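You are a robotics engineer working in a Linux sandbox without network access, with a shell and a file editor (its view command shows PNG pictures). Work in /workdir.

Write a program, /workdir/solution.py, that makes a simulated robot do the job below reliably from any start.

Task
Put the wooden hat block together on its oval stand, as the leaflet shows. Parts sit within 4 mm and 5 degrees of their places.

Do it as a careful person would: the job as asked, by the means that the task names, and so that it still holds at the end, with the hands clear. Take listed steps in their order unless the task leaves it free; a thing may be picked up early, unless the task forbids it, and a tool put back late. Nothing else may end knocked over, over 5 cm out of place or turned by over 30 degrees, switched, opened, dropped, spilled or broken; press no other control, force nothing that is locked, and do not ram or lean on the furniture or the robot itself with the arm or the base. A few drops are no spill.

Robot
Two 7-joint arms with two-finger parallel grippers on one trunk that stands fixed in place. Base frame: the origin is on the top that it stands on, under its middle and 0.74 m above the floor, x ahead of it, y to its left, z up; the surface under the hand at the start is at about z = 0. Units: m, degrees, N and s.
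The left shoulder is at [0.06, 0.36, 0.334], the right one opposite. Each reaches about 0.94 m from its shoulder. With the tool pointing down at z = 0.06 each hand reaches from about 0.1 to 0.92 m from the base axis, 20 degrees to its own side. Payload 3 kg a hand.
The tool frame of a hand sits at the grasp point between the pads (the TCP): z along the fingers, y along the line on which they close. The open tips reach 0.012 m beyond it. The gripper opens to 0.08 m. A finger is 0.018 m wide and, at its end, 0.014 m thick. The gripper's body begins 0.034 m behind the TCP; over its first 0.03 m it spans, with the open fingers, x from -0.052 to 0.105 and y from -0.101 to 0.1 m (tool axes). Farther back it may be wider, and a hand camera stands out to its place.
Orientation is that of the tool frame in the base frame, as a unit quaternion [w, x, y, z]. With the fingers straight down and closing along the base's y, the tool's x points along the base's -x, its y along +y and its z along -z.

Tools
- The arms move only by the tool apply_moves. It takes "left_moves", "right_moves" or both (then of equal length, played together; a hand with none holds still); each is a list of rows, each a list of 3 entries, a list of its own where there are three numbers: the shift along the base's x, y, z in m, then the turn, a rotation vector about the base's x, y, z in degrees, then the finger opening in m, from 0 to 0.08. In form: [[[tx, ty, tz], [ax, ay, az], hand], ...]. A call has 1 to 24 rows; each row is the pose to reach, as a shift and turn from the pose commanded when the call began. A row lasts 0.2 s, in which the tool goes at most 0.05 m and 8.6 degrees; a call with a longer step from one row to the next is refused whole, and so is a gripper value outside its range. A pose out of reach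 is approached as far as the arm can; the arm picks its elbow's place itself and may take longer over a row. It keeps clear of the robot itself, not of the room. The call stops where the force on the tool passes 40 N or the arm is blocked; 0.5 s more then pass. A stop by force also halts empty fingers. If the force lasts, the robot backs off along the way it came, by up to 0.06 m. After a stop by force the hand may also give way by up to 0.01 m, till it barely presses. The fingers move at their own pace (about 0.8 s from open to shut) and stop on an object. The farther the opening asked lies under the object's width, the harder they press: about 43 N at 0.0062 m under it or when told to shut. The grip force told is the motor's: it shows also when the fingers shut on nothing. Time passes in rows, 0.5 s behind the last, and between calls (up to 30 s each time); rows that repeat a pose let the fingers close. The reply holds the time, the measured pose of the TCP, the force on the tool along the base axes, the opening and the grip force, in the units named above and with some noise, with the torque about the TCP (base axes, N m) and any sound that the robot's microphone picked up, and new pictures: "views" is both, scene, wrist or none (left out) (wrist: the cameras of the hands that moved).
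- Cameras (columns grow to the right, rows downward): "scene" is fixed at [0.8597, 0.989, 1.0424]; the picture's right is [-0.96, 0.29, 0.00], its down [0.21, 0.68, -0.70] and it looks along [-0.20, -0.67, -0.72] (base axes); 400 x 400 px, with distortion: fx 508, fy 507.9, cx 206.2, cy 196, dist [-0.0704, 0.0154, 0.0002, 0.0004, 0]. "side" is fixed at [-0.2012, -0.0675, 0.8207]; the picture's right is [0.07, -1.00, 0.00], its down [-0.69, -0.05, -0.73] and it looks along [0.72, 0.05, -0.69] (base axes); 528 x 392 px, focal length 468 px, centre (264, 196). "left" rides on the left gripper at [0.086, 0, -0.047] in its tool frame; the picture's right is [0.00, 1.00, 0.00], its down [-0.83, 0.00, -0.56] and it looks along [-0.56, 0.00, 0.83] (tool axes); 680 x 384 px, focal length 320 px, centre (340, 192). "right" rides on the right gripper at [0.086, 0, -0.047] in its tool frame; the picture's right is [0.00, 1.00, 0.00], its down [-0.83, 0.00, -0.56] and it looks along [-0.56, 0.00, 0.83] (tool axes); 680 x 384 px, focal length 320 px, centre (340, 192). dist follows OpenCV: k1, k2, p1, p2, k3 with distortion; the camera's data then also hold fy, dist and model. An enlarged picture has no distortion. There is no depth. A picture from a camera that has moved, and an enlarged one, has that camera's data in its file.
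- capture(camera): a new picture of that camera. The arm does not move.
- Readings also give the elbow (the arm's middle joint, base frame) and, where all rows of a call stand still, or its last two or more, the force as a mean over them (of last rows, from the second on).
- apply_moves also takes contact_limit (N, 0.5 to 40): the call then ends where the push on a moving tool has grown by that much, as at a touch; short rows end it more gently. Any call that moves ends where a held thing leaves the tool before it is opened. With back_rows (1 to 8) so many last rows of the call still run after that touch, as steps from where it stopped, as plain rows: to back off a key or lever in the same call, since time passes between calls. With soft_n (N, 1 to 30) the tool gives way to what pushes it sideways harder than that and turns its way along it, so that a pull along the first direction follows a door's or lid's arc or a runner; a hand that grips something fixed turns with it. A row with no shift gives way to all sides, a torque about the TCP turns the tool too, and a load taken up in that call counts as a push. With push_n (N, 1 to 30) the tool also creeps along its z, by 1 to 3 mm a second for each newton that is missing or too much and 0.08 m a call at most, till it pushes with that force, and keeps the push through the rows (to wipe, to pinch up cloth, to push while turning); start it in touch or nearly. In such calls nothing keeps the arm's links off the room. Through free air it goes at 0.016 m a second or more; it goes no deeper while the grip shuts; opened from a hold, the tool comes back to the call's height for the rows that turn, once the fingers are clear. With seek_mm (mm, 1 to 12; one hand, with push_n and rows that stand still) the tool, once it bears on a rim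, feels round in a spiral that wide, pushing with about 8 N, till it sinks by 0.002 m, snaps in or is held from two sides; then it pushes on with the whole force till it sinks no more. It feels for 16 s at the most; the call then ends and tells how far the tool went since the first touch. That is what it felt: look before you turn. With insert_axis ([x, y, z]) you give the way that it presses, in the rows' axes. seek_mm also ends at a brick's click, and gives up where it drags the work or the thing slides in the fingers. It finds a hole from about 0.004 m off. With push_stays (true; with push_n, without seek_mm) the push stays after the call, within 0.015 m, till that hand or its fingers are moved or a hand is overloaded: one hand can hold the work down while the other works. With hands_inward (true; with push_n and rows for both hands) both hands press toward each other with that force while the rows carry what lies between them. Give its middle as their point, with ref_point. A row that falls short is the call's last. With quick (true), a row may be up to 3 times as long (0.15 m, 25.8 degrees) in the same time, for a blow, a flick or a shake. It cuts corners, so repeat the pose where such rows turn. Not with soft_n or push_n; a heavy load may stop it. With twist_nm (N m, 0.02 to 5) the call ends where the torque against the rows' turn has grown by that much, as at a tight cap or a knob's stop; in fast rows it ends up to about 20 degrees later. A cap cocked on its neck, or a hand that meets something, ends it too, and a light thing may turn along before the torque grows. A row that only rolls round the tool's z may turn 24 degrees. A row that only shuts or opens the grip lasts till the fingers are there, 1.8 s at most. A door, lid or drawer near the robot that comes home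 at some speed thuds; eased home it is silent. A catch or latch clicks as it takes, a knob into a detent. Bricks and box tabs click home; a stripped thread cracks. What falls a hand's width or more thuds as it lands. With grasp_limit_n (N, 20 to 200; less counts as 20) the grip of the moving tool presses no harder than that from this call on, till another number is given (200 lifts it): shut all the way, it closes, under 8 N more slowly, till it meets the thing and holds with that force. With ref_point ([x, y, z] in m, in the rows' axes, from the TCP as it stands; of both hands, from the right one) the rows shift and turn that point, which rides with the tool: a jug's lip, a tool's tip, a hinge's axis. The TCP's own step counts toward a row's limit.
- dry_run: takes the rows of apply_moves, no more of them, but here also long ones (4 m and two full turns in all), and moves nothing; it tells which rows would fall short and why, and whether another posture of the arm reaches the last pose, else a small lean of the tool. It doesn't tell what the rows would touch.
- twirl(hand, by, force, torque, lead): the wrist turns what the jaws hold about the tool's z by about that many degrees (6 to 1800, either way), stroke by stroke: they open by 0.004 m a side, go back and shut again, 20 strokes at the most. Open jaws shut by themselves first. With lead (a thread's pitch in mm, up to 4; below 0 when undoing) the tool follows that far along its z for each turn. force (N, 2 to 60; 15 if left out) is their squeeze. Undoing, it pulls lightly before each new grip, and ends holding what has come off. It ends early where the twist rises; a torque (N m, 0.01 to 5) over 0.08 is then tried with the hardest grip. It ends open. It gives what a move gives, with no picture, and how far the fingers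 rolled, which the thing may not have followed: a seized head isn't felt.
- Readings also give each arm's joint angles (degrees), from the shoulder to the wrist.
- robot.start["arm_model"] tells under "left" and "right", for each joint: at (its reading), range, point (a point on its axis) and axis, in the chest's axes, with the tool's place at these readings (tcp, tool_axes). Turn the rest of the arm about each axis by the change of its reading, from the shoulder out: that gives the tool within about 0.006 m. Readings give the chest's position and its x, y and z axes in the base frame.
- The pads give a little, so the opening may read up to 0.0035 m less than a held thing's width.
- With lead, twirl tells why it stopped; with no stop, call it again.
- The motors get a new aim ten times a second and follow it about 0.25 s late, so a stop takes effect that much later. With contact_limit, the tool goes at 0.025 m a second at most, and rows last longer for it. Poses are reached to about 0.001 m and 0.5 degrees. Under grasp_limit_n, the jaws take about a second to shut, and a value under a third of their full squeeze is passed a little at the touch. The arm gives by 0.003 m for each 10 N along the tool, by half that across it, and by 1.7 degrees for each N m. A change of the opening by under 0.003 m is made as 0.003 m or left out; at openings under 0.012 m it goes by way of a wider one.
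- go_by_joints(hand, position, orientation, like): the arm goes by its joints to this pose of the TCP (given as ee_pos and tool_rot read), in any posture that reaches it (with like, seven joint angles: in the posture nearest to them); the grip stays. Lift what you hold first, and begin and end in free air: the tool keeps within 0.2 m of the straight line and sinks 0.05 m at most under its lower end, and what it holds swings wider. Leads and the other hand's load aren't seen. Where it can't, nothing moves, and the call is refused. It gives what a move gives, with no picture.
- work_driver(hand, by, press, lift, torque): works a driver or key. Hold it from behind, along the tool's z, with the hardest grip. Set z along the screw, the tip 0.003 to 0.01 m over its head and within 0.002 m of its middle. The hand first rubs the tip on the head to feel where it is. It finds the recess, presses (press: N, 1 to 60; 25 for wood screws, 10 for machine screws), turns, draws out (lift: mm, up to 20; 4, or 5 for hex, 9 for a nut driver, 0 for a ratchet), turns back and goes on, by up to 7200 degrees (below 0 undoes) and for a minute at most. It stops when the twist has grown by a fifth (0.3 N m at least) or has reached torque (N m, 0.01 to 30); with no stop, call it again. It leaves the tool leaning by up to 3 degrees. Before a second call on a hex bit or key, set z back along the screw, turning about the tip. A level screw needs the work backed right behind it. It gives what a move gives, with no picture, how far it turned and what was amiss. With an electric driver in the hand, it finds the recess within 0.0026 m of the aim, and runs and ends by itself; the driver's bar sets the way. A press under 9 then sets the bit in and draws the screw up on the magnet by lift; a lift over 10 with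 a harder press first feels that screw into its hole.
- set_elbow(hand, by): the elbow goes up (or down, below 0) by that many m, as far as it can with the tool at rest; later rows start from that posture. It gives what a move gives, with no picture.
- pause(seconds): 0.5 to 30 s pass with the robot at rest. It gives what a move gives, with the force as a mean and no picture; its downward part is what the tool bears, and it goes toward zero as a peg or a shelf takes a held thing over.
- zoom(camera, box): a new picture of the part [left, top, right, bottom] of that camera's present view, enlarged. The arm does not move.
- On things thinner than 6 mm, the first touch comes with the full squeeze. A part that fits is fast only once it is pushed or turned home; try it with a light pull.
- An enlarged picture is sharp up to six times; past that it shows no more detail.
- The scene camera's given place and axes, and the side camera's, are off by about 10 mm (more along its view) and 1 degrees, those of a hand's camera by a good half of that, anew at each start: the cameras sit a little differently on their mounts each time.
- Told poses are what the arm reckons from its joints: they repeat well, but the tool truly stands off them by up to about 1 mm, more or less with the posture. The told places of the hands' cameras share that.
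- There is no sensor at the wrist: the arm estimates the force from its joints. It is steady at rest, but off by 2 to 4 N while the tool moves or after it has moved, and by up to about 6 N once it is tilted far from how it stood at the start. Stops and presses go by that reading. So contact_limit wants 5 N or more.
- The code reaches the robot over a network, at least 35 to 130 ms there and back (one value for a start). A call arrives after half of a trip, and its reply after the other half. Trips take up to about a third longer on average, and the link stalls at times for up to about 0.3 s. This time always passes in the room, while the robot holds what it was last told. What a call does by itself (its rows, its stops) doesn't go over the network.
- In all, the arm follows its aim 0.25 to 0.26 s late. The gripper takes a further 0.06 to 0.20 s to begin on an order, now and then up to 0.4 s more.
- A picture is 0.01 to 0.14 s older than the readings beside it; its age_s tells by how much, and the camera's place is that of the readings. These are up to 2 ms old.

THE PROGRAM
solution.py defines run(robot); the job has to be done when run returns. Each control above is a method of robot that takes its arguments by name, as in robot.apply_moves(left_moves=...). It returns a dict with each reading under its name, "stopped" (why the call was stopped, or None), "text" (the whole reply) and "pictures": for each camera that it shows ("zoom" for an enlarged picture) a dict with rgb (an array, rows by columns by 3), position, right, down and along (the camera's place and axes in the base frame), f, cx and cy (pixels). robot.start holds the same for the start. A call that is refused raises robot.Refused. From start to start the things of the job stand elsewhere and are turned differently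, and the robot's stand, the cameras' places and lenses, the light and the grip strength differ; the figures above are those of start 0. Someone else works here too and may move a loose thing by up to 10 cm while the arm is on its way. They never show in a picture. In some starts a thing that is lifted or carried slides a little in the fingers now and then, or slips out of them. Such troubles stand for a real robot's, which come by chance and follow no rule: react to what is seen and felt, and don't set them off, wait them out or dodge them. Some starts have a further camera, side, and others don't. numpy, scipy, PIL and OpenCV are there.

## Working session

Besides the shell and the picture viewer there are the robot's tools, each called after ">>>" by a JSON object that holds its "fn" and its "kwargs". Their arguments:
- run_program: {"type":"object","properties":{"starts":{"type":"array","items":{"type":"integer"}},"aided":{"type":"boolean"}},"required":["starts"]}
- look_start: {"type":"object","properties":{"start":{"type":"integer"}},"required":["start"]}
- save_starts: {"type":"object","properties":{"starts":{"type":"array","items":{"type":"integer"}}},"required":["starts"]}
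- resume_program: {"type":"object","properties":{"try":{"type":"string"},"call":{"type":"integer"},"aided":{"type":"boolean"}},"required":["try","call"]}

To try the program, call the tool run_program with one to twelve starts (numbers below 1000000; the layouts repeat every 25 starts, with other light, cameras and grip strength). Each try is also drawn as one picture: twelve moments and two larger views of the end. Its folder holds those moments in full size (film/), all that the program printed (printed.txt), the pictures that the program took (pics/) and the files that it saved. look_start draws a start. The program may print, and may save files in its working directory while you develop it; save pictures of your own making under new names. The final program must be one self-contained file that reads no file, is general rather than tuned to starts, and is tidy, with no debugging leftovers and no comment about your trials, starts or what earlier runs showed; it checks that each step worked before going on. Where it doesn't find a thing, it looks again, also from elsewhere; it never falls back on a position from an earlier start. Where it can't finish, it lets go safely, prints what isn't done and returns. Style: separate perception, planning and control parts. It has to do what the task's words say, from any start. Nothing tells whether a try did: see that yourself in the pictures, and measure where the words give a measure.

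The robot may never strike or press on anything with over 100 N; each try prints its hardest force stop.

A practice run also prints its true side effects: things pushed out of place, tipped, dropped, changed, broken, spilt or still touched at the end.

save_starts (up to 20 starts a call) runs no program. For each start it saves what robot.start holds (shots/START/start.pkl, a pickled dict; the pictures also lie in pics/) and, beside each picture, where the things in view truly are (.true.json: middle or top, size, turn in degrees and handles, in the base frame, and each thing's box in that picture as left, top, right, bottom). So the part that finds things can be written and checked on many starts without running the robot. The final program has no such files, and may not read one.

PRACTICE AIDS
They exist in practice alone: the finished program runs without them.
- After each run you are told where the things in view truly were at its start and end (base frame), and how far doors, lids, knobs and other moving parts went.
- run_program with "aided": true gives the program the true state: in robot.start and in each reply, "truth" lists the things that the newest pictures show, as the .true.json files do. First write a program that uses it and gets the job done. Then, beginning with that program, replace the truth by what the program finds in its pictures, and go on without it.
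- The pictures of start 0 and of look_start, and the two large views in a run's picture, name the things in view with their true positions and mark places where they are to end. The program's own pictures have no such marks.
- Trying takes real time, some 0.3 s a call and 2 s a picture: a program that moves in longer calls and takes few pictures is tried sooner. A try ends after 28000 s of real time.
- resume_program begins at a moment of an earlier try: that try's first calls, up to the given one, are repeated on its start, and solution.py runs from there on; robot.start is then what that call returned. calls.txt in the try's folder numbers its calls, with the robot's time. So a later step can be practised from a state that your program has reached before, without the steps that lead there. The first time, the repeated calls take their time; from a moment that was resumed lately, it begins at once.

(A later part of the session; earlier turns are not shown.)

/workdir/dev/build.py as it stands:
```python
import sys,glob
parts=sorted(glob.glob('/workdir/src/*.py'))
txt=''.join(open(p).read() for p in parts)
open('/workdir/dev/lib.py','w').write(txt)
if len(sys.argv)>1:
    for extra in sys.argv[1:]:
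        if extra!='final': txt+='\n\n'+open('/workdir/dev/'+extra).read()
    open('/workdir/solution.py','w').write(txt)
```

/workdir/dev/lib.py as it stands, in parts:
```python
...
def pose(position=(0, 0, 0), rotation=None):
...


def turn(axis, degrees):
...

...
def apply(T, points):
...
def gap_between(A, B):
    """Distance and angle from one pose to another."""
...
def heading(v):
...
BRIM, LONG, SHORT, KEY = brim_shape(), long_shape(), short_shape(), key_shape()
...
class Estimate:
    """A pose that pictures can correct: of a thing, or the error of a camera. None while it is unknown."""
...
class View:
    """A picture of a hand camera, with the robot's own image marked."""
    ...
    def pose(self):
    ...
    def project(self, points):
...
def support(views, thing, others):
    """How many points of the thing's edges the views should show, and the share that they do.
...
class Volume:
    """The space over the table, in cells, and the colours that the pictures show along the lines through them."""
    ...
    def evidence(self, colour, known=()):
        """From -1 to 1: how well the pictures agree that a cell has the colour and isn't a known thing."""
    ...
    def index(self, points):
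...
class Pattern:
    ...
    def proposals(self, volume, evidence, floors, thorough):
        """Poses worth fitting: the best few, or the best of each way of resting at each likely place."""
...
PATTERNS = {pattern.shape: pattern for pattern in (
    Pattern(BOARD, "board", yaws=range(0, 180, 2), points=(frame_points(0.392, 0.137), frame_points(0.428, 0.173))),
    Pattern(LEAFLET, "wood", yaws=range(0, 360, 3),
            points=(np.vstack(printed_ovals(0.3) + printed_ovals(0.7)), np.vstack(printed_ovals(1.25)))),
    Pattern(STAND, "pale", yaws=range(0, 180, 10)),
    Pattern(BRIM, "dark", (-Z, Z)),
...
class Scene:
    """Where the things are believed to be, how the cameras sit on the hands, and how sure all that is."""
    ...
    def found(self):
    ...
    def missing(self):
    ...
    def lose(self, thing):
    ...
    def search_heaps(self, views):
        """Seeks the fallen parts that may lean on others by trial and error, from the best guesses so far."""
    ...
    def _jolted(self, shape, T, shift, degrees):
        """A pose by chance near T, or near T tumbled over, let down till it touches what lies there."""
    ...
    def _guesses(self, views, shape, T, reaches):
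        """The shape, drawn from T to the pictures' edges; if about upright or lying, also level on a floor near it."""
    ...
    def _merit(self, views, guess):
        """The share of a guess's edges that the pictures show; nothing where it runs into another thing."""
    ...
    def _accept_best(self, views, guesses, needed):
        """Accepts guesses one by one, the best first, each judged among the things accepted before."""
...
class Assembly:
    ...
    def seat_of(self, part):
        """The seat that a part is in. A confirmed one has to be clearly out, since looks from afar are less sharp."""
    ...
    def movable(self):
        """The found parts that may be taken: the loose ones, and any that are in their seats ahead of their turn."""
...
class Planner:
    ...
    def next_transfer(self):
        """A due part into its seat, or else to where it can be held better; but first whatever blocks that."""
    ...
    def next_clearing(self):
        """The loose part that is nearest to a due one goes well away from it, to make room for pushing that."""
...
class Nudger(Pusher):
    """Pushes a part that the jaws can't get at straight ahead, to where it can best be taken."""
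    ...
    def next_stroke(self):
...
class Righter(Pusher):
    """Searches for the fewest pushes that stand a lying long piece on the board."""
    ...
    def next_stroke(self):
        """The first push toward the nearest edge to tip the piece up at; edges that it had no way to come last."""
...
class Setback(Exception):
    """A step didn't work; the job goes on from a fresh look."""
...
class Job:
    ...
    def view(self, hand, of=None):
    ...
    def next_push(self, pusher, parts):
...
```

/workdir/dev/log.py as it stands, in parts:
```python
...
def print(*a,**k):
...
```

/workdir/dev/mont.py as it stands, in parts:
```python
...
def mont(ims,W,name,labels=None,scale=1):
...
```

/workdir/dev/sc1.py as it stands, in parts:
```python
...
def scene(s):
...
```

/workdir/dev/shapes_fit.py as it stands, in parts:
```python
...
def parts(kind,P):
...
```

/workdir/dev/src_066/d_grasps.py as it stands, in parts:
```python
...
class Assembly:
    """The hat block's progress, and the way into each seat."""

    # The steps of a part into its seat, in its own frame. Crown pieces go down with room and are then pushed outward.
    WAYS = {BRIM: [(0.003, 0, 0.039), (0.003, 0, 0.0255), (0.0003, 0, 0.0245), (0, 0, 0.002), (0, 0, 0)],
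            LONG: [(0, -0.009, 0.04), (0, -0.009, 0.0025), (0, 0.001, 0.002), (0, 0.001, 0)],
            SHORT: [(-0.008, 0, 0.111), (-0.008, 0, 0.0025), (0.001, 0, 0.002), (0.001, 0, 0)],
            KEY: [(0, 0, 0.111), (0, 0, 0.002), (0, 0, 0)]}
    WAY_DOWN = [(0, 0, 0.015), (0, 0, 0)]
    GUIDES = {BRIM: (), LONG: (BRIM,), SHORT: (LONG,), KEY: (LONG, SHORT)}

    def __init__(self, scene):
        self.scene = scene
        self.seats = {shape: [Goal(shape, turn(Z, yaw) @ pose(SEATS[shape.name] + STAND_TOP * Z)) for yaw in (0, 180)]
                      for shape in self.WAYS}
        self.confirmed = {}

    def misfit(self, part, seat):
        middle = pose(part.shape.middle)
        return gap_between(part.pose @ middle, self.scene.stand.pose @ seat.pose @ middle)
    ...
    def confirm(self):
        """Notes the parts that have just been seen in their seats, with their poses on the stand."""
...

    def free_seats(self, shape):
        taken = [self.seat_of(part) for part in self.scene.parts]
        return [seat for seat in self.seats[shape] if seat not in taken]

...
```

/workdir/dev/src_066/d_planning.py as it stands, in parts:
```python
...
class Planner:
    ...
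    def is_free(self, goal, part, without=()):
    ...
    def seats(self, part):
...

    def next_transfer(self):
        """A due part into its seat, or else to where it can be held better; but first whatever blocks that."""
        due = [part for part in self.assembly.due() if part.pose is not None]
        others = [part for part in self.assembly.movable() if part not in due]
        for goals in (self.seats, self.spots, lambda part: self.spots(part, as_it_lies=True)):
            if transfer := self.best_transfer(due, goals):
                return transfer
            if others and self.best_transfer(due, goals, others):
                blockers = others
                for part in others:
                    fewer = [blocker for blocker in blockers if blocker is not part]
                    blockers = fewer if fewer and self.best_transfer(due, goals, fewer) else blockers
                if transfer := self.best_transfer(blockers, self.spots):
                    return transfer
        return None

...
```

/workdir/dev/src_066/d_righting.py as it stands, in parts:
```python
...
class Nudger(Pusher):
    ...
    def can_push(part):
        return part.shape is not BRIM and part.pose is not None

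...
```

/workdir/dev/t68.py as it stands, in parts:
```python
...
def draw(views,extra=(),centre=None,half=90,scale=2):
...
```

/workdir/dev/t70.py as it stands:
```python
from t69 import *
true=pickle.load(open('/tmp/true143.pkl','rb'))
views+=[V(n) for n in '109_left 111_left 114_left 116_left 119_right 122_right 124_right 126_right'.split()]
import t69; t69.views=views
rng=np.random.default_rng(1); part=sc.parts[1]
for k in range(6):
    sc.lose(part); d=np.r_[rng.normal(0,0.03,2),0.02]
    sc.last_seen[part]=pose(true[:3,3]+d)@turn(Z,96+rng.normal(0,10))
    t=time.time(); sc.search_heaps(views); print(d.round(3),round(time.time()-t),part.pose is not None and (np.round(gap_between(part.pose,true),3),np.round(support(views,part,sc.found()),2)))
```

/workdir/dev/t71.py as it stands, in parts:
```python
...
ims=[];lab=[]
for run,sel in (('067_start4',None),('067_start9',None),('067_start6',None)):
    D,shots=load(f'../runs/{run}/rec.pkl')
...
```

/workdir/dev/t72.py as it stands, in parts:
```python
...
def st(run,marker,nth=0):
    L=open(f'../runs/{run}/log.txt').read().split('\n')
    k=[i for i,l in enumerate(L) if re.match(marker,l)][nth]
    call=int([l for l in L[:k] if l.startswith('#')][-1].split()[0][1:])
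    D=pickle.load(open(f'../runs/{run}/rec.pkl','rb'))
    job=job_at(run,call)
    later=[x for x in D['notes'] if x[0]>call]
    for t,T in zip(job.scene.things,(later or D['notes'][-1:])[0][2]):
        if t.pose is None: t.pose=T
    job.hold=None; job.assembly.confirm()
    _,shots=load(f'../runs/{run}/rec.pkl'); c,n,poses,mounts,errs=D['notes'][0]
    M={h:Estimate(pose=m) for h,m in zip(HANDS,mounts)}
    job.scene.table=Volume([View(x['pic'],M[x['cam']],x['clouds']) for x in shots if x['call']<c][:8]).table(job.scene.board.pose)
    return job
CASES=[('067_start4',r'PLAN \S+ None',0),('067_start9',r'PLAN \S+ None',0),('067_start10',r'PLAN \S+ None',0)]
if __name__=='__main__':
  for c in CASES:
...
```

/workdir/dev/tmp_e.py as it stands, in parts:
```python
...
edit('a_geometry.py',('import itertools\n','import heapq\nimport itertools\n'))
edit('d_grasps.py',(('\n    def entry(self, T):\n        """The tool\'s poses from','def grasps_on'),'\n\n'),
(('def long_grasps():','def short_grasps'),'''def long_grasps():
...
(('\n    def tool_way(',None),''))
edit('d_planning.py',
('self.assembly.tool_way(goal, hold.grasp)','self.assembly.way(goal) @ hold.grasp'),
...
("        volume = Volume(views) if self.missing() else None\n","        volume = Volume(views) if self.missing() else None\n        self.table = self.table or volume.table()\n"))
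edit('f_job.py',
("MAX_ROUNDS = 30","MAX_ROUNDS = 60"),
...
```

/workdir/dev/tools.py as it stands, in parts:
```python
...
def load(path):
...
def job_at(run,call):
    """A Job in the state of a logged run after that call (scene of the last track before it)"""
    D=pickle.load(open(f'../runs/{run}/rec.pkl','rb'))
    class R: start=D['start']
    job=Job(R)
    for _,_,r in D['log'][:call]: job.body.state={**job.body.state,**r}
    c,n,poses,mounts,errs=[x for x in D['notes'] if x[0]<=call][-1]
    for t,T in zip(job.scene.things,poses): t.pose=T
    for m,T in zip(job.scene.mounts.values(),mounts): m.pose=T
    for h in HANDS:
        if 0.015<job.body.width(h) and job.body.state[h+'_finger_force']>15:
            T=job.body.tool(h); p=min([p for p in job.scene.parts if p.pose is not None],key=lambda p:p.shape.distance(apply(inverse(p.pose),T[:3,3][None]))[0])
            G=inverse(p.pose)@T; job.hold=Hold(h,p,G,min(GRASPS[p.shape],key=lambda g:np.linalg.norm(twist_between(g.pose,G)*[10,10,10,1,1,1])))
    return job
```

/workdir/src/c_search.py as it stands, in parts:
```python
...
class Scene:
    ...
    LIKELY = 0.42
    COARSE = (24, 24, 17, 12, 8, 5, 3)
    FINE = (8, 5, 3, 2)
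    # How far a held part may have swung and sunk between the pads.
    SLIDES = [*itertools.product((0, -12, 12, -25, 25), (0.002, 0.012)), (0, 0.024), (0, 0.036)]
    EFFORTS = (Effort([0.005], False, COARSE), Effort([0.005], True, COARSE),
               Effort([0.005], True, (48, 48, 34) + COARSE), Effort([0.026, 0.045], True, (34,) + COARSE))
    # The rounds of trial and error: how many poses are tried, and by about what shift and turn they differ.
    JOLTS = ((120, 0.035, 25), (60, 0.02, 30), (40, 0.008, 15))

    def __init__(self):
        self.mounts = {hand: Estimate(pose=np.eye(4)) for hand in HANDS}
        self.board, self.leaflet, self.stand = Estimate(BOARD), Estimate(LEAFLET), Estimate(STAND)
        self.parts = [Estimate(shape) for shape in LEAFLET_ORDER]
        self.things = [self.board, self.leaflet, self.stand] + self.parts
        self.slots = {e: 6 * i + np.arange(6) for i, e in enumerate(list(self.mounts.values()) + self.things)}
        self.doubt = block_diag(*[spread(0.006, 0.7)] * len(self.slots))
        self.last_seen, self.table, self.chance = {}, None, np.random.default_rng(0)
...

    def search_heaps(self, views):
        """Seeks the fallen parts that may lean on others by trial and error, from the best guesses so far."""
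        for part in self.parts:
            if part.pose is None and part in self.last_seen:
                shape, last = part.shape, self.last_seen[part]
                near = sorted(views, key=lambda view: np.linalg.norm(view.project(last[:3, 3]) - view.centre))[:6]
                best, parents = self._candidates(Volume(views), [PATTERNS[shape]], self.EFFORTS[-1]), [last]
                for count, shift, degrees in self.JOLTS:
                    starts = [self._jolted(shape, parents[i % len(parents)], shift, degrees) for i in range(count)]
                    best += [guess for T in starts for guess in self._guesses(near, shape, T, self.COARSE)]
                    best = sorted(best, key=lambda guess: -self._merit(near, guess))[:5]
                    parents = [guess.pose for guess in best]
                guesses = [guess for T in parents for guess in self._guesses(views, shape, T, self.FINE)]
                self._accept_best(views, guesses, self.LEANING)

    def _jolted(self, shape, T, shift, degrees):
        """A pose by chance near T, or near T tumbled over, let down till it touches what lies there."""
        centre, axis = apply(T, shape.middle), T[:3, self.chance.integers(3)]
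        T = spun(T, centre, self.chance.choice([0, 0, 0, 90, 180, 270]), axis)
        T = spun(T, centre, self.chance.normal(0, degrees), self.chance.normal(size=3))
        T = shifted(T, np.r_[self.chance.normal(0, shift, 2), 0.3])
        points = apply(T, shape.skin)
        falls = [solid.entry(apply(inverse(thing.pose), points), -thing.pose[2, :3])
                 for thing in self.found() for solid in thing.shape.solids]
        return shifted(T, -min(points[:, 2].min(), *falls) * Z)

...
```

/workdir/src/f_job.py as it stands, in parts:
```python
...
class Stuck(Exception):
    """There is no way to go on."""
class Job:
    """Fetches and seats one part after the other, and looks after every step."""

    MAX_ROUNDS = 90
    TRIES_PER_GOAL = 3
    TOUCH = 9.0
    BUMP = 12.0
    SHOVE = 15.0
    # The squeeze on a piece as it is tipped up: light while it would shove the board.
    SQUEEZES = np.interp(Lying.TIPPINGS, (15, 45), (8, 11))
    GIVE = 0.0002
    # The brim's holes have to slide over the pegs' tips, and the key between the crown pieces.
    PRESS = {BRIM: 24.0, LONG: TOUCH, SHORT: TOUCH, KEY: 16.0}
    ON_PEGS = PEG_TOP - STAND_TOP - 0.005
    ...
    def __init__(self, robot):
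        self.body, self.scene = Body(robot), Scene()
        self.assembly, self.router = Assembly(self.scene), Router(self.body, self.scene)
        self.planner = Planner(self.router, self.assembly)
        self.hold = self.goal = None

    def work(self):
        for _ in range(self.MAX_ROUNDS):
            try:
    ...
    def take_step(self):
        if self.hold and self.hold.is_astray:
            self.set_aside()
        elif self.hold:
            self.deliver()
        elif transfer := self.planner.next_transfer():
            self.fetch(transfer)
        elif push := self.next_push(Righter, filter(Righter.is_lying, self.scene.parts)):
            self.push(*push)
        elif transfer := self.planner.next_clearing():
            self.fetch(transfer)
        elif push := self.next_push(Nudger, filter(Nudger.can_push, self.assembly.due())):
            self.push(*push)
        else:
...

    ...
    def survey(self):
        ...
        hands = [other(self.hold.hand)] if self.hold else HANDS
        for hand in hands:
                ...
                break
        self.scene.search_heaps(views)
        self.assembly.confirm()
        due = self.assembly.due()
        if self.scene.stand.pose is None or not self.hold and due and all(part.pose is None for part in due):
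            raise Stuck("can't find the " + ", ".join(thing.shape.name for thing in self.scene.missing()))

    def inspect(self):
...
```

```bash
cd /workdir/dev; export OMP_NUM_THREADS=1 OPENBLAS_NUM_THREADS=1; cp -r ../src src_067; python - <<'E'
def sub(f,a,b):
    p='/workdir/src/'+f; s=open(p).read(); assert s.count(a)==1,(f,a,s.count(a)); open(p,'w').write(s.replace(a,b))
sub('f_job.py','''    MAX_ROUNDS = 90
''','''    MAX_ROUNDS = 90
    MOST_VAIN_SURVEYS = 4
''')
sub('f_job.py','''        self.hold = self.goal = None

''','''        self.hold = self.goal = None
        self.vain_surveys = 0

''')
sub('f_job.py','''        self.scene.search_heaps(views)
        self.assembly.confirm()
        due = self.assembly.due()
        if self.scene.stand.pose is None or not self.hold and due and all(part.pose is None for part in due):
            raise Stuck("can't find the " + ", ".join(thing.shape.name for thing in self.scene.missing()))
''','''        if self.scene.stand.pose is not None:
            self.scene.search_heaps(views)
        self.assembly.confirm()
        self.check_found()

    def check_found(self):
        """A thing of the job that stays lost ends it. Till then the search is repeated, or the work goes on."""
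        lost = [thing for thing in (self.scene.stand, *self.scene.parts) if thing.pose is None]
        complaint = "can't find the " + ", ".join(thing.shape.name for thing in lost)
        self.vain_surveys = self.vain_surveys + 1 if lost else 0
        if self.vain_surveys >= self.MOST_VAIN_SURVEYS:
            raise Stuck(complaint)
        if self.scene.stand in lost or lost and not self.hold and not self.assembly.can_do_without(lost):
            raise Setback(complaint)
''')
sub('d_grasps.py','''    def free_seats(self, shape):
''','''    def can_do_without(self, lost):
        """Whether a due part is at hand, and none of the lost ones may have fallen on the stand."""
        middle = self.scene.stand.pose[:2, 3]
        distances = [np.linalg.norm(T[:2, 3] - middle) for part, T in self.scene.last_seen.items() if part in lost]
        return any(part not in lost for part in self.due()) and min(distances, default=np.inf) > self.SURROUNDINGS

    def free_seats(self, shape):
''')
sub('d_grasps.py','''    GUIDES = {BRIM: (), LONG: (BRIM,), SHORT: (LONG,), KEY: (LONG, SHORT)}
''','''    GUIDES = {BRIM: (), LONG: (BRIM,), SHORT: (LONG,), KEY: (LONG, SHORT)}
    SURROUNDINGS = 0.18
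''')
E
python build.py
cat > t73.py <<'E'
from tools import *
import sys
def at(run,c0,c1,lost):
    D,shots=load(f'../runs/{run}/rec.pkl')
    c,n,poses,mounts,errs=[x for x in D['notes'] if x[0]>=c1][0]
    sc=Scene()
    for t,T in zip(sc.things,poses): t.pose=T; t.flat=T is not None and T[2,2]>.9995
    for m,T in zip(sc.mounts.values(),mounts): m.pose=T
    sh=[x for x in shots if x['call']<=c][-n:]
    views=[View(x['pic'],sc.mounts[x['cam']],x['clouds']) for x in sh]
    for v,e in zip(views,errs): v.error.pose=e
    before=[x for x in D['notes'] if x[0]<=c0][-1][2]
    part=[p for p in sc.parts if p.pose is None][0]
    sc.last_seen[part]=before[sc.things.index(part)]
    return sc,views,part
if __name__=='__main__':
    sc,views,part=at('067_start6',154,190,None); print(len(views),sc.last_seen[part][:3,3],sc.stand.pose[:3,3])
    last=sc.last_seen[part]
    for k in range(3):
        sc.lose(part); sc.last_seen[part]=last; sc.chance=np.random.default_rng(k+5); t=time.time(); sc.search_heaps(views)
        print(round(time.time()-t),part.pose is not None and (apply(part.pose,LONG.middle),part.pose[2,:3],support(views,part,sc.found())))
        if part.pose is not None: pickle.dump(part.pose,open('/tmp/true6.pkl','wb'))
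E
python t73.py
```

```text
16 [0.446 0.267 0.077] [0.48  0.038 0.011]
26 False
26 False
26 False
```

```bash
cd /workdir/dev; export OMP_NUM_THREADS=1 OPENBLAS_NUM_THREADS=1; cat > t74.py <<'E'
from t73 import *
sc,views,part=at('067_start6',154,190,None)
last=sc.last_seen[part].copy(); last[:3,3]=[0.435,0.05,0.076]; print(heading(last[:3,0]))
near=sorted(views,key=lambda view: np.linalg.norm(view.project(last[:3,3])-view.centre))[:6]
rng=np.random.default_rng(0); res=[]; t=time.time()
for i in range(300):
    T=pose(np.r_[np.array([0.49,0.02])+rng.normal(0,.015,2),0.07])@turn(Z,rng.uniform(0,360))@turn(X,rng.choice([70,-70]))@pose(-LONG.middle)
    T=sc._jolted(LONG,T,0.0,1) if 0 else T
    for g in sc._guesses(near,LONG,T,sc.COARSE): res.append((sc._merit(near,g),g))
res.sort(key=lambda r:-r[0]); print(time.time()-t)
for m,g in res[:6]: print(round(m,2),apply(g.pose,LONG.middle),g.pose[:3,2],g.pose[2,:3],support(views,g,sc.found()))
pickle.dump(res[0][1].pose,open('/tmp/true6.pkl','wb'))
for k in range(4):
    sc.lose(part); sc.last_seen[part]=last; sc.chance=np.random.default_rng(k+5); t=time.time(); sc.search_heaps(views)
    print(round(time.time()-t),part.pose is not None and (apply(part.pose,LONG.middle),part.pose[2,:3],support(views,part,sc.found())))
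E
python t74.py
```

```text
90.76595237490687
35.36610221862793
0.37 [0.497 0.053 0.06 ] [-0.847  0.518  0.122] [ 0.1   -0.988  0.122] (np.int64(1026), np.float64(0.3571569214056802))
0.36 [0.491 0.033 0.07 ] [ 0.836 -0.525  0.16 ] [0.068 0.985 0.16 ] (np.int64(700), np.float64(0.3208901867428892))
0.34 [0.49  0.031 0.072] [ 0.838 -0.533  0.119] [0.064 0.991 0.119] (np.int64(715), np.float64(0.31807388964991945))
0.33 [0.5   0.046 0.068] [ 0.837 -0.539  0.099] [-0.128 -0.987  0.099] (np.int64(1040), np.float64(0.28929110741993375))
0.33 [0.494 0.035 0.072] [ 0.852 -0.434  0.292] [0.053 0.955 0.292] (np.int64(708), np.float64(0.2957832680797902))
0.31 [0.504 0.052 0.066] [ 0.828 -0.544  0.134] [ 0.019 -0.991  0.134] (np.int64(1047), np.float64(0.26591318244389267))
24 False
23 False
23 False
23 False
```

```bash
cd /workdir/dev; export OMP_NUM_THREADS=1 OPENBLAS_NUM_THREADS=1; cat > t75.py <<'E'
from t73 import *
sc,views,part=at('067_start6',154,190,None)
T=pickle.load(open('/tmp/true6.pkl','rb')); g=Estimate(LONG,T)
ims=[]
for v in views:
    u=v.project(np.array([.48,.038,.05]))
    if (u<30).any() or (u>v.size-30).any(): continue
    im=draw(v,[g,*sc.parts[:2]],2); h=200; u=(2*u).astype(int)
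    ims.append(np.pad(im,((h,h),(h,h),(0,0)))[u[1]:u[1]+2*h,u[0]:u[0]+2*h])
mont(ims,4,'../v/m.png',list(range(len(ims))))
E
python t75.py
```

```text
(no output)
```

View /workdir/v/m.png

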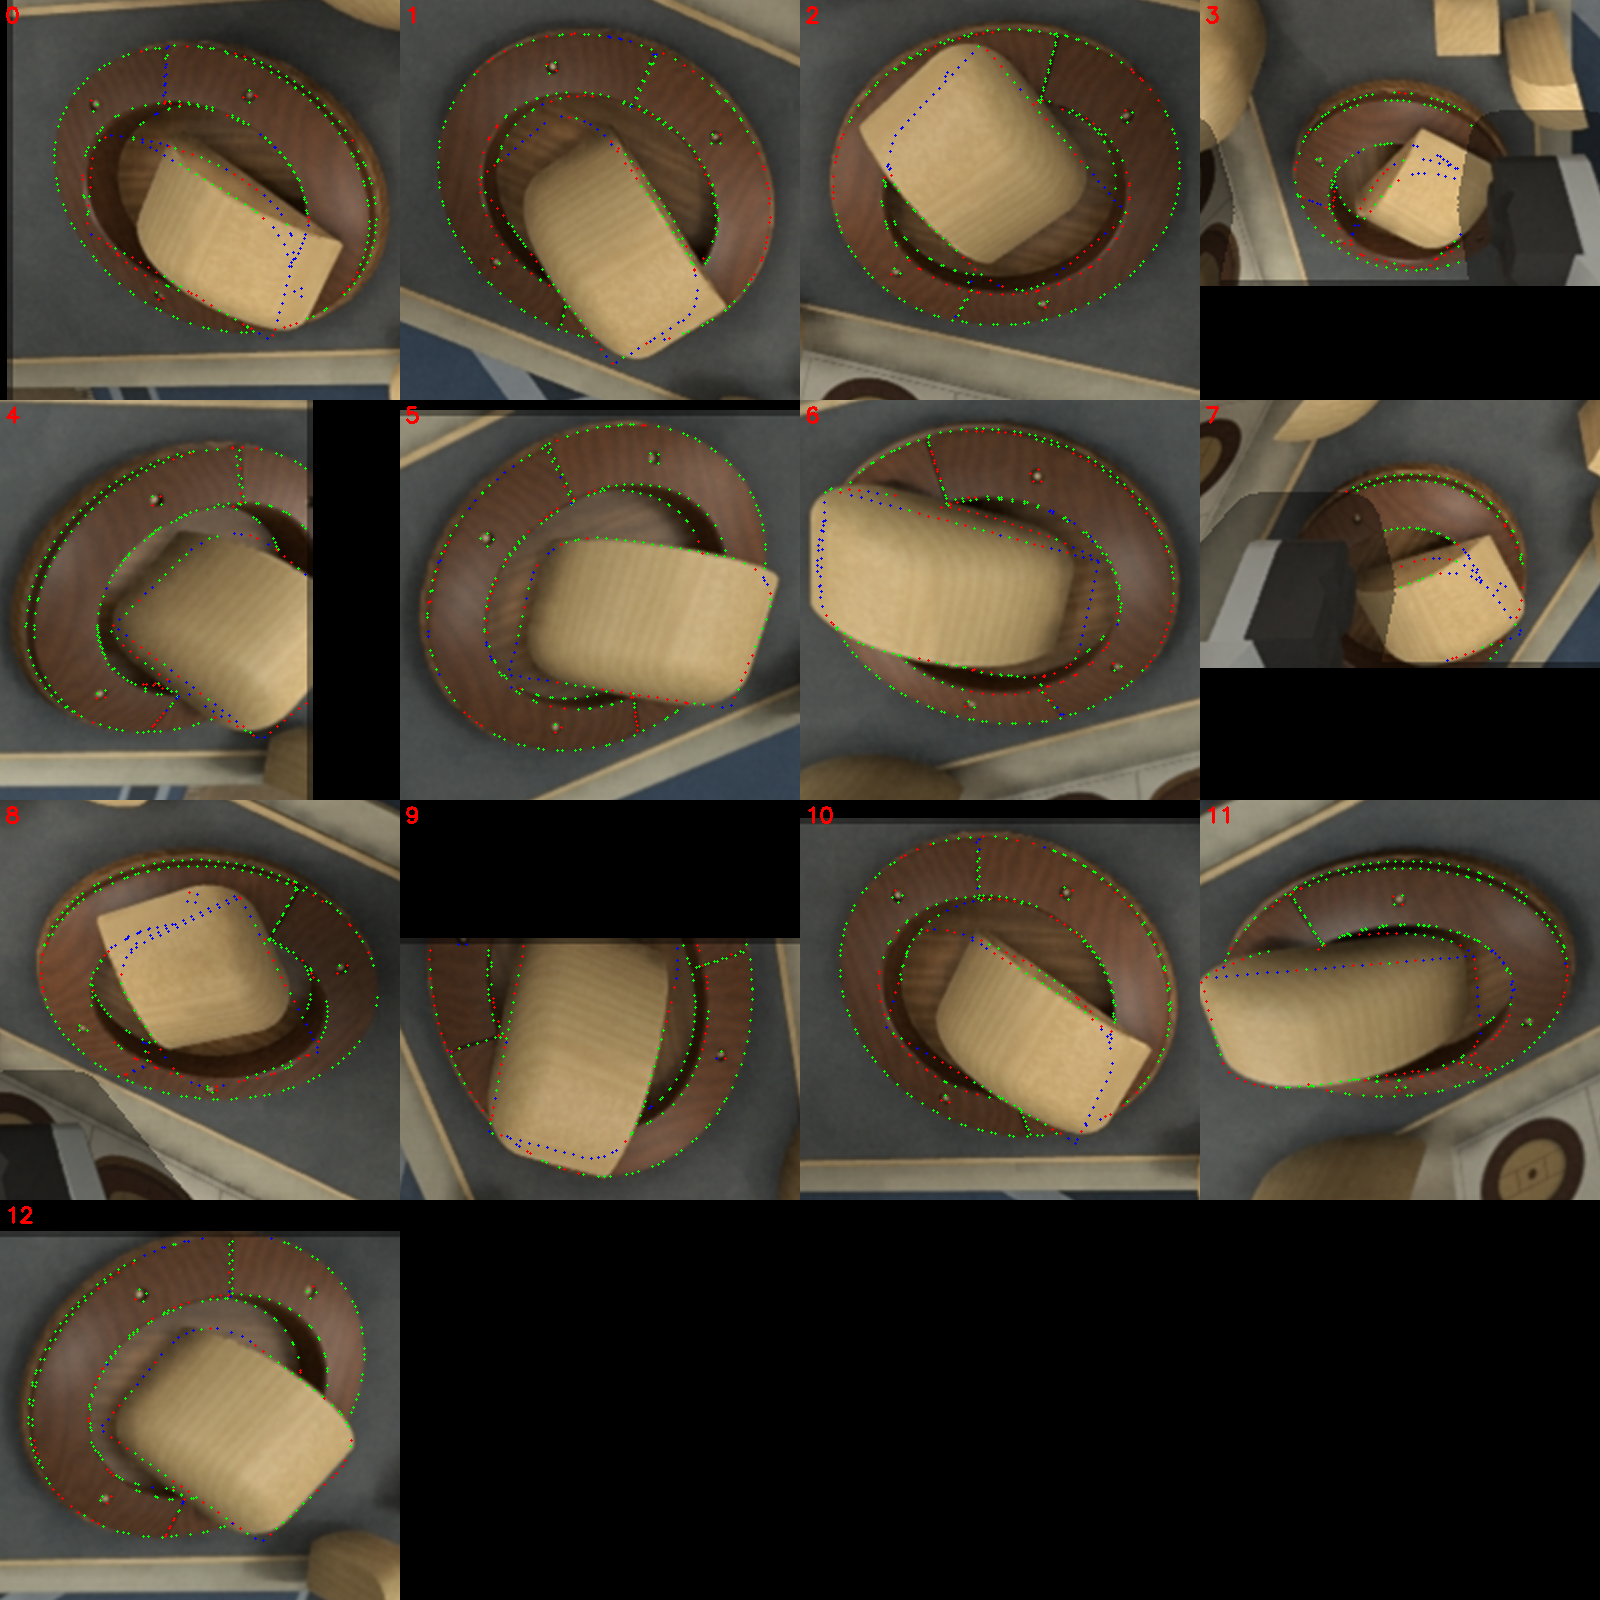

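```bash
cd /workdir/dev; export OMP_NUM_THREADS=1 OPENBLAS_NUM_THREADS=1; cat > t76.py <<'E'
from t73 import *
def heaps(self,views,JOLTS):
    for part in self.parts:
        if part.pose is None and part in self.last_seen:
            shape,last=part.shape,self.last_seen[part]
            near=sorted(views,key=lambda view: np.linalg.norm(view.project(last[:3,3])-view.centre))[:6]
            volume,pattern=Volume(views),PATTERNS[shape]
            known=[t for t in self.found() if t is not self.board]
            props=pattern.proposals(volume,volume.evidence(pattern.colour,known),self.EFFORTS[-1].floors,True)
            props=[T for T in props if gap_between(T,last)[0]<0.2]
            print('   props',len(props),[(apply(T,shape.middle).round(3).tolist(),T[2,:3].round().tolist()) for T in props[:6]])
            best,parents=[],[last]*max(len(props),1)+props
            for count,shift,degrees in JOLTS:
                starts=[self._jolted(shape,parents[i%len(parents)],shift,degrees) for i in range(count)]
                best+=[g for T in starts for g in self._guesses(near,shape,T,self.COARSE)]
                best=sorted(best,key=lambda g:-self._merit(near,g))[:5]
                print('    ',[round(self._merit(near,g),2) for g in best])
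                parents=[g.pose for g in best]
            guesses=[g for T in parents for g in self._guesses(views,shape,T,self.FINE)]
            self._accept_best(views,guesses,self.LEANING)
if __name__=='__main__':
  sc,views,part=at('067_start6',154,190,None)
  last=sc.last_seen[part].copy(); last[:3,3]=[0.435,0.05,0.076]
  for k in range(4):
    sc.lose(part); sc.last_seen[part]=last; sc.chance=np.random.default_rng(k+5); t=time.time(); heaps(sc,views,sc.JOLTS)
    print(round(time.time()-t),part.pose is not None and (apply(part.pose,LONG.middle),part.pose[2,:3],support(views,part,sc.found())))
    if part.pose is not None: pickle.dump(part.pose,open('/tmp/true6.pkl','wb'))
E
python t76.py
```

```text
   props 0 []
     [np.float64(0.29), np.float64(0.27), np.float64(0.25), np.float64(0.24), np.float64(0.24)]
     [np.float64(0.38), np.float64(0.3), np.float64(0.29), np.float64(0.28), np.float64(0.27)]
     [np.float64(0.88), np.float64(0.88), np.float64(0.88), np.float64(0.38), np.float64(0.3)]
26 (array([0.507, 0.058, 0.075]), array([0.23 , 0.968, 0.102]), (np.int64(897), np.float64(0.8944417673829187)))
   props 0 []
     [np.float64(0.29), np.float64(0.27), np.float64(0.27), np.float64(0.26), np.float64(0.24)]
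     [np.float64(0.31), np.float64(0.29), np.float64(0.27), np.float64(0.27), np.float64(0.26)]
     [np.float64(0.34), np.float64(0.31), np.float64(0.3), np.float64(0.3), np.float64(0.29)]
24 False
   props 0 []
     [np.float64(0.3), np.float64(0.29), np.float64(0.29), np.float64(0.28), np.float64(0.27)]
     [np.float64(0.31), np.float64(0.3), np.float64(0.29), np.float64(0.29), np.float64(0.29)]
     [np.float64(0.31), np.float64(0.31), np.float64(0.3), np.float64(0.3), np.float64(0.3)]
24 False
   props 0 []
     [np.float64(0.27), np.float64(0.25), np.float64(0.23), np.float64(0.22), np.float64(0.21)]
     [np.float64(0.32), np.float64(0.31), np.float64(0.31), np.float64(0.3), np.float64(0.28)]
     [np.float64(0.35), np.float64(0.32), np.float64(0.31), np.float64(0.31), np.float64(0.31)]
26 False
```

```bash
cd /workdir/dev; export OMP_NUM_THREADS=1 OPENBLAS_NUM_THREADS=1; sed -i 's/known=\[t for t in self.found() if t is not self.board\]/known=[t for t in self.parts if t.pose is not None and PATTERNS[t.shape].colour==pattern.colour]/' t76.py; python t76.py
```

```text
   props 18 [([0.519, 0.089, 0.07], [0.0, -1.0, 0.0]), ([0.522, 0.077, 0.07], [0.0, -1.0, 0.0]), ([0.52, 0.1, 0.07], [0.0, 1.0, 0.0]), ([0.51, 0.094, 0.07], [0.0, 1.0, 0.0]), ([0.524, 0.076, 0.078], [0.0, 0.0, 1.0]), ([0.53, 0.085, 0.078], [0.0, 0.0, 1.0])]
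     [np.float64(0.89), np.float64(0.3), np.float64(0.29), np.float64(0.27), np.float64(0.27)]
     [np.float64(0.89), np.float64(0.89), np.float64(0.88), np.float64(0.88), np.float64(0.65)]
     [np.float64(0.89), np.float64(0.89), np.float64(0.88), np.float64(0.88), np.float64(0.88)]
32 (array([0.507, 0.058, 0.075]), array([0.23 , 0.968, 0.102]), (np.int64(897), np.float64(0.8943743851156326)))
   props 18 [([0.519, 0.089, 0.07], [0.0, -1.0, 0.0]), ([0.522, 0.077, 0.07], [0.0, -1.0, 0.0]), ([0.52, 0.1, 0.07], [0.0, 1.0, 0.0]), ([0.51, 0.094, 0.07], [0.0, 1.0, 0.0]), ([0.524, 0.076, 0.078], [0.0, 0.0, 1.0]), ([0.53, 0.085, 0.078], [0.0, 0.0, 1.0])]
     [np.float64(0.3), np.float64(0.29), np.float64(0.29), np.float64(0.29), np.float64(0.28)]
     [np.float64(0.89), np.float64(0.89), np.float64(0.89), np.float64(0.67), np.float64(0.41)]
     [np.float64(0.89), np.float64(0.89), np.float64(0.89), np.float64(0.89), np.float64(0.89)]
32 (array([0.507, 0.058, 0.075]), array([0.23 , 0.968, 0.102]), (np.int64(897), np.float64(0.8944066207394077)))
   props 20 [([0.519, 0.089, 0.07], [0.0, -1.0, 0.0]), ([0.522, 0.077, 0.07], [0.0, -1.0, 0.0]), ([0.514, 0.101, 0.07], [0.0, 1.0, 0.0]), ([0.505, 0.092, 0.07], [0.0, 1.0, 0.0]), ([0.524, 0.076, 0.078], [0.0, 0.0, 1.0]), ([0.53, 0.085, 0.078], [0.0, 0.0, 1.0])]
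     [np.float64(0.27), np.float64(0.27), np.float64(0.25), np.float64(0.24), np.float64(0.23)]
     [np.float64(0.28), np.float64(0.27), np.float64(0.27), np.float64(0.25), np.float64(0.25)]
     [np.float64(0.47), np.float64(0.29), np.float64(0.29), np.float64(0.29), np.float64(0.28)]
29 False
   props 20 [([0.519, 0.089, 0.07], [0.0, -1.0, 0.0]), ([0.522, 0.077, 0.07], [0.0, -1.0, 0.0]), ([0.514, 0.101, 0.07], [0.0, 1.0, 0.0]), ([0.505, 0.092, 0.07], [0.0, 1.0, 0.0]), ([0.524, 0.076, 0.078], [0.0, 0.0, 1.0]), ([0.53, 0.085, 0.078], [0.0, 0.0, 1.0])]
     [np.float64(0.43), np.float64(0.24), np.float64(0.24), np.float64(0.23), np.float64(0.22)]
     [np.float64(0.89), np.float64(0.89), np.float64(0.88), np.float64(0.43), np.float64(0.37)]
     [np.float64(0.89), np.float64(0.89), np.float64(0.89), np.float64(0.89), np.float64(0.89)]
33 (array([0.507, 0.058, 0.074]), array([0.23 , 0.968, 0.102]), (np.int64(897), np.float64(0.8928751195626362)))
```

```bash
cd /workdir/dev; export OMP_NUM_THREADS=1 OPENBLAS_NUM_THREADS=1; python - <<'E'
p='/workdir/src/c_search.py'; s=open(p).read()
a=s.index('    def search_heaps(self, views):'); b=s.index('    def _jolted(')
s=s[:a]+'''    def search_heaps(self, views):
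        """Seeks the fallen parts that may lean on others."""
        for part in self.parts:
            if part.pose is None and part in self.last_seen:
                self._accept_best(views, self._heap_guesses(views, part.shape, self.last_seen[part]), self.LEANING)

    def _heap_guesses(self, views, shape, last):
        """Guesses by trial and error: round the last pose and wood of the right colour, then round the best so far."""
        volume, pattern = Volume(views), PATTERNS[shape]
        alike = [part for part in self.parts if part.pose is not None and PATTERNS[part.shape].colour == pattern.colour]
        matches = pattern.proposals(volume, volume.evidence(pattern.colour, alike), self.EFFORTS[-1].floors, True)
        matches = [T for T in matches if gap_between(T, last)[0] < self.FARTHEST_TUMBLE]
        near = sorted(views, key=lambda view: np.linalg.norm(view.project(last[:3, 3]) - view.centre))[:6]
        best, parents = [], matches + [last] * max(len(matches), 1)
        for count, shift, degrees in self.JOLTS:
            starts = [self._jolted(shape, parents[i % len(parents)], shift, degrees) for i in range(count)]
            best += [guess for T in starts for guess in self._guesses(near, shape, T, self.COARSE)]
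            best = sorted(best, key=lambda guess: -self._merit(near, guess))[:5]
            parents = [guess.pose for guess in best]
        return [guess for T in parents for guess in self._guesses(views, shape, T, self.FINE)]

'''+s[b:]
s=s.replace('''    JOLTS = ((120, 0.035, 25), (60, 0.02, 30), (40, 0.008, 15))
''','''    JOLTS = ((160, 0.03, 25), (60, 0.02, 30), (50, 0.012, 20), (30, 0.008, 15))
    FARTHEST_TUMBLE = 0.2
''')
open(p,'w').write(s)
E
python build.py
cat > t77.py <<'E'
from t73 import *
import re
def case(run,nth=0):
    L=open(f'../runs/{run}/log.txt').read().split('\n')
    k=[i for i,l in enumerate(L) if l.startswith('HEAPS')][nth]
    c1=int([l for l in L[:k] if l.startswith('#')][-1].split()[0][1:])
    D,shots=load(f'../runs/{run}/rec.pkl')
    c,n,poses,mounts,errs=[x for x in D['notes'] if x[0]<=c1][-1]
    sc=Scene()
    for t,T in zip(sc.things,poses): t.pose=T; t.flat=T is not None and T[2,2]>.9995
    for m,T in zip(sc.mounts.values(),mounts): m.pose=T
    views=[View(x['pic'],sc.mounts[x['cam']],x['clouds']) for x in [x for x in shots if x['call']<=c][-n:]]
    for v,e in zip(views,errs): v.error.pose=e
    part=[p for p in sc.parts if p.pose is None][-1]; i=sc.things.index(part)
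    last=[x[2][i] for x in D['notes'] if x[0]<=c1 and x[2][i] is not None][-1].copy()
    drops=[l for l in L[:k] if l.startswith('DROP '+part.shape.name[:2])]
    if drops: last[:3,3]=eval(drops[-1].split(' ',4)[4])
    return sc,views,part,last
for run,N in (('067_start4',3),('067_start5',3),('067_start6',4),('067_start3',1),('067_start10',1)):
    sc,views,part,last=case(run); print(run,len(views),part.shape.name,last[:3,3],flush=True)
    for k in range(N):
        sc.lose(part); sc.last_seen[part]=last; sc.chance=np.random.default_rng(k+11); t=time.time(); sc.search_heaps(views)
        print('  ',round(time.time()-t),part.pose is not None and (apply(part.pose,part.shape.middle),part.pose[2,:3],np.round(support(views,part,sc.found()),2)),flush=True)
E
timeout 570 python t77.py
```

```text
067_start4 16 long crown piece [0.579 0.033 0.076]
   34 (array([ 0.55 , -0.   ,  0.102]), array([-0.244,  0.466,  0.851]), array([794.  ,   0.91]))
   33 (array([ 0.55 , -0.   ,  0.102]), array([-0.243,  0.465,  0.851]), array([795.  ,   0.91]))
   35 (array([ 0.55 , -0.   ,  0.102]), array([-0.244,  0.465,  0.851]), array([794.  ,   0.91]))
067_start5 16 long crown piece [0.484 0.011 0.076]
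   30 (array([0.47 , 0.001, 0.082]), array([-0.034, -0.624,  0.781]), array([1064.  ,    0.96]))
   30 (array([0.47 , 0.001, 0.082]), array([-0.034, -0.623,  0.781]), array([1065.  ,    0.96]))
   31 (array([0.47 , 0.001, 0.082]), array([-0.034, -0.623,  0.781]), array([1066.  ,    0.96]))
067_start6 16 long crown piece [0.445 0.117 0.076]
   40 (array([0.507, 0.058, 0.075]), array([0.23 , 0.968, 0.102]), array([897.  ,   0.89]))
   39 (array([0.507, 0.058, 0.075]), array([0.23 , 0.968, 0.102]), array([897.  ,   0.89]))
   39 (array([0.507, 0.058, 0.074]), array([0.23 , 0.968, 0.102]), array([898.  ,   0.89]))
   40 (array([0.507, 0.058, 0.074]), array([0.23 , 0.968, 0.102]), array([898.  ,   0.89]))
067_start3 16 short crown piece [0.631 0.176 0.012]
   29 False
067_start10 16 short crown piece [0.612 0.155 0.013]
   31 False
```

```bash
cd /workdir/dev; export OMP_NUM_THREADS=1 OPENBLAS_NUM_THREADS=1; ls /tmp/sc143.pkl /tmp/true143.pkl && timeout 570 python t70.py
```

```text
/tmp/sc143.pkl
/tmp/true143.pkl
[0.01  0.025 0.02 ] 48 (array([0.   , 0.048]), array([2.023e+03, 6.200e-01]))
[-0.039  0.027  0.02 ] 48 (array([0.  , 0.05]), array([2.028e+03, 6.200e-01]))
[-0.016  0.017  0.02 ] 49 (array([0.   , 0.037]), array([2.025e+03, 6.200e-01]))
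[0.009 0.001 0.02 ] 49 (array([0.   , 0.035]), array([2.024e+03, 6.200e-01]))
[-0.022 -0.005  0.02 ] 50 (array([0.   , 0.033]), array([2.024e+03, 6.200e-01]))
[0.018 0.001 0.02 ] 49 (array([0.   , 0.032]), array([2.029e+03, 6.200e-01]))
```

```bash
cd /workdir/dev; export OMP_NUM_THREADS=1 OPENBLAS_NUM_THREADS=1; cat > t78.py <<'E'
from t72 import *
job=st('067_start6',r'HEAPS',0)
part=[p for p in job.scene.parts if p.pose is None][0]; part.pose=pickle.load(open('/tmp/true6.pkl','rb'))
for p in job.scene.parts: print(p.shape.name,p.pose[:3,3],bool(job.assembly.seat_of(p)))
t=time.time(); r=job.planner.next_transfer(); print('transfer',time.time()-t,r and (r.part.pose[:3,3],r.goal.on_stand),flush=True)
t=time.time(); r=job.next_push(Righter,filter(Righter.is_lying,job.scene.parts)); print('right',time.time()-t,r and (r[1].tools[:,:3,3]),flush=True)
t=time.time(); r=job.planner.next_clearing(); print('clear',time.time()-t,r and (r.part.pose[:3,3],r.goal.on_stand),flush=True)
t=time.time(); r=Nudger(job.planner,part).next_stroke(); print('nudge',time.time()-t,r and r.tools[:,:3,3])
E
timeout 570 python t78.py
```

```text
brim half [0.48  0.105 0.027] True
brim half [ 0.482 -0.028  0.027] True
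long crown piece [0.339 0.246 0.012] False
long crown piece [0.464 0.087 0.069] False
short crown piece [0.629 0.222 0.012] False
short crown piece [0.567 0.314 0.012] False
key piece [0.561 0.399 0.012] False
transfer 0.7881321907043457 (array([0.339, 0.246, 0.012]), False)
right 18.44537901878357 None
clear 1.1289565563201904 (array([0.629, 0.222, 0.012]), False)
nudge 6.001317739486694 None
```

```bash
cd /workdir/dev; export OMP_NUM_THREADS=1 OPENBLAS_NUM_THREADS=1; python - <<'E'
def sub(f,a,b):
    p='/workdir/src/'+f; s=open(p).read(); assert s.count(a)==1,(f,a,s.count(a)); open(p,'w').write(s.replace(a,b))
sub('d_planning.py','''    def next_transfer(self):
        """A due part into its seat, or else to where it can be held better; but first whatever blocks that."""
        due = [part for part in self.assembly.due() if part.pose is not None]
''','''    def wanted(self):
        """The due parts that are at hand; but one whose twin lies across the seats waits for that."""
        due = [part for part in self.assembly.due() if part.pose is not None]
        others = [part for part in self.assembly.movable() if part not in due]
        return [part for part in due if any(self.is_free(seat, part, others) for seat in self.seats(part))] or due

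    def next_transfer(self):
        """A due part into its seat, or else to where it can be held better; but first whatever blocks that."""
        due = self.wanted()
''')
sub('d_planning.py','''        due = [part for part in self.assembly.due() if part.pose is not None]
        distance = cKDTree''','''        due = self.wanted()
        distance = cKDTree''')
sub('f_job.py','filter(Nudger.can_push, self.assembly.due())','filter(Nudger.can_push, self.planner.wanted())')
sub('d_righting.py','return part.shape is not BRIM and part.pose is not None','return part.shape is not BRIM')
E
python build.py; timeout 570 python t78.py | tail -4
```

```text
transfer 0.4824402332305908 None
right 18.29551076889038 None
clear 1.1518735885620117 (array([0.629, 0.222, 0.012]), False)
nudge 6.385330677032471 None
```

```bash
cd /workdir/dev; export OMP_NUM_THREADS=1 OPENBLAS_NUM_THREADS=1; diff -r src_066 ../src | grep -v '^---' | cut -c1-150; python build.py final; cd ..; wc -l solution.py; grep -nE 'pickle|_log|FUZZ|_seed|open\(' solution.py; awk 'length>120' solution.py; python -m pyflakes solution.py 2>/dev/null; python -c "import ast;ast.parse(open('solution.py').read());print('parses')"; head -40 solution.py
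```

```text
diff -r src_066/c_search.py ../src/c_search.py
188a189
>     LEANING = 0.52
195a197,199
>     # The rounds of trial and error: how many poses are tried, and by about what shift and turn they differ.
>     JOLTS = ((160, 0.03, 25), (60, 0.02, 30), (50, 0.012, 20), (30, 0.008, 15))
>     FARTHEST_TUMBLE = 0.2
204c208
<         self.last_seen, self.table = {}, None
>         self.last_seen, self.table, self.chance = {}, None, np.random.default_rng(0)
342a347,378
> 
>     def search_heaps(self, views):
>         """Seeks the fallen parts that may lean on others."""
>         for part in self.parts:
>             if part.pose is None and part in self.last_seen:
>                 self._accept_best(views, self._heap_guesses(views, part.shape, self.last_seen[part]), self.LEANING)
> 
>     def _heap_guesses(self, views, shape, last):
>         """Guesses by trial and error: round the last pose and wood of the right colour, then round the best so far."""
>         volume, pattern = Volume(views), PATTERNS[shape]
>         alike = [part for part in self.parts if part.pose is not None and PATTERNS[part.shape].colour == pattern.colour]
>         matches = pattern.proposals(volume, volume.evidence(pattern.colour, alike), self.EFFORTS[-1].floors, True)
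>         matches = [T for T in matches if gap_between(T, last)[0] < self.FARTHEST_TUMBLE]
>         near = sorted(views, key=lambda view: np.linalg.norm(view.project(last[:3, 3]) - view.centre))[:6]
>         best, parents = [], matches + [last] * max(len(matches), 1)
>         for count, shift, degrees in self.JOLTS:
>             starts = [self._jolted(shape, parents[i % len(parents)], shift, degrees) for i in range(count)]
>             best += [guess for T in starts for guess in self._guesses(near, shape, T, self.COARSE)]
>             best = sorted(best, key=lambda guess: -self._merit(near, guess))[:5]
>             parents = [guess.pose for guess in best]
>         return [guess for T in parents for guess in self._guesses(views, shape, T, self.FINE)]
> 
>     def _jolted(self, shape, T, shift, degrees):
>         """A pose by chance near T, or near T tumbled over, let down till it touches what lies there."""
>         centre, axis = apply(T, shape.middle), T[:3, self.chance.integers(3)]
>         T = spun(T, centre, self.chance.choice([0, 0, 0, 90, 180, 270]), axis)
>         T = spun(T, centre, self.chance.normal(0, degrees), self.chance.normal(size=3))
>         T = shifted(T, np.r_[self.chance.normal(0, shift, 2), 0.3])
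>         points = apply(T, shape.skin)
>         falls = [solid.entry(apply(inverse(thing.pose), points), -thing.pose[2, :3])
>                  for thing in self.found() for solid in thing.shape.solids]
>         return shifted(T, -min(points[:, 2].min(), *falls) * Z)
diff -r src_066/d_grasps.py ../src/d_grasps.py
121a122
>     SURROUNDINGS = 0.18
163a165,170
> 
>     def can_do_without(self, lost):
>         """Whether a due part is at hand, and none of the lost ones may have fallen on the stand."""
>         middle = self.scene.stand.pose[:2, 3]
>         distances = [np.linalg.norm(T[:2, 3] - middle) for part, T in self.scene.last_seen.items() if part in lost]
>         return any(part not in lost for part in self.due()) and min(distances, default=np.inf) > self.SURROUNDINGS
diff -r src_066/d_planning.py ../src/d_planning.py
458a459,464
>     def wanted(self):
>         """The due parts that are at hand; but one whose twin lies across the seats waits for that."""
>         due = [part for part in self.assembly.due() if part.pose is not None]
>         others = [part for part in self.assembly.movable() if part not in due]
>         return [part for part in due if any(self.is_free(seat, part, others) for seat in self.seats(part))] or due
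> 
461c467
<         due = [part for part in self.assembly.due() if part.pose is not None]
>         due = self.wanted()
477c483
<         due = [part for part in self.assembly.due() if part.pose is not None]
>         due = self.wanted()
diff -r src_066/d_righting.py ../src/d_righting.py
194c194
<         return part.shape is not BRIM and part.pose is not None
>         return part.shape is not BRIM
diff -r src_066/f_job.py ../src/f_job.py
14a15
>     MOST_VAIN_SURVEYS = 4
36a38
>         self.vain_surveys = 0
65c67
<         elif push := self.next_push(Nudger, filter(Nudger.can_push, self.assembly.due())):
>         elif push := self.next_push(Nudger, filter(Nudger.can_push, self.planner.wanted())):
155a158,159
>         if self.scene.stand.pose is not None:
>             self.scene.search_heaps(views)
157,159c161,171
<         due = self.assembly.due()
<         if self.scene.stand.pose is None or not self.hold and due and all(part.pose is None for part in due):
<             raise Stuck("can't find the " + ", ".join(thing.shape.name for thing in self.scene.missing()))
>         self.check_found()
> 
>     def check_found(self):
>         """A thing of the job that stays lost ends it. Till then the search is repeated, or the work goes on."""
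>         lost = [thing for thing in (self.scene.stand, *self.scene.parts) if thing.pose is None]
>         complaint = "can't find the " + ", ".join(thing.shape.name for thing in lost)
>         self.vain_surveys = self.vain_surveys + 1 if lost else 0
>         if self.vain_surveys >= self.MOST_VAIN_SURVEYS:
>             raise Stuck(complaint)
>         if self.scene.stand in lost or lost and not self.hold and not self.assembly.can_do_without(lost):
>             raise Setback(complaint)
2597 solution.py
parses
"""Puts the wooden hat block together on its stand: two brim halves, two long and two short crown pieces, the key.

Perception fits models of the things to the hand cameras' pictures. Planning chooses hands, grasps and paths among the
things as they were last seen. Control carries that out one step at a time, and looks after each whether it worked.
"""

import heapq
import itertools
from collections import Counter
from dataclasses import dataclass
from functools import cached_property

import cv2
import numpy as np
from scipy.linalg import block_diag
from scipy.ndimage import maximum_filter
from scipy.sparse import csr_matrix
from scipy.sparse.csgraph import dijkstra
from scipy.spatial import ConvexHull, cKDTree
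from scipy.spatial.transform import Rotation

# ======================================================================================
# Geometry: poses are 4 x 4 matrices, lengths are in metres and angles in degrees
# ======================================================================================

X, Y, Z = np.eye(3)


def unit(v):
    v = np.asarray(v, float)
    return v / np.maximum(np.linalg.norm(v, axis=-1, keepdims=True), 1e-12)


def pose(position=(0, 0, 0), rotation=None):
    T = np.eye(4)
    T[:3, 3] = position
    if rotation is not None:
        T[:3, :3] = rotation
    return T
```

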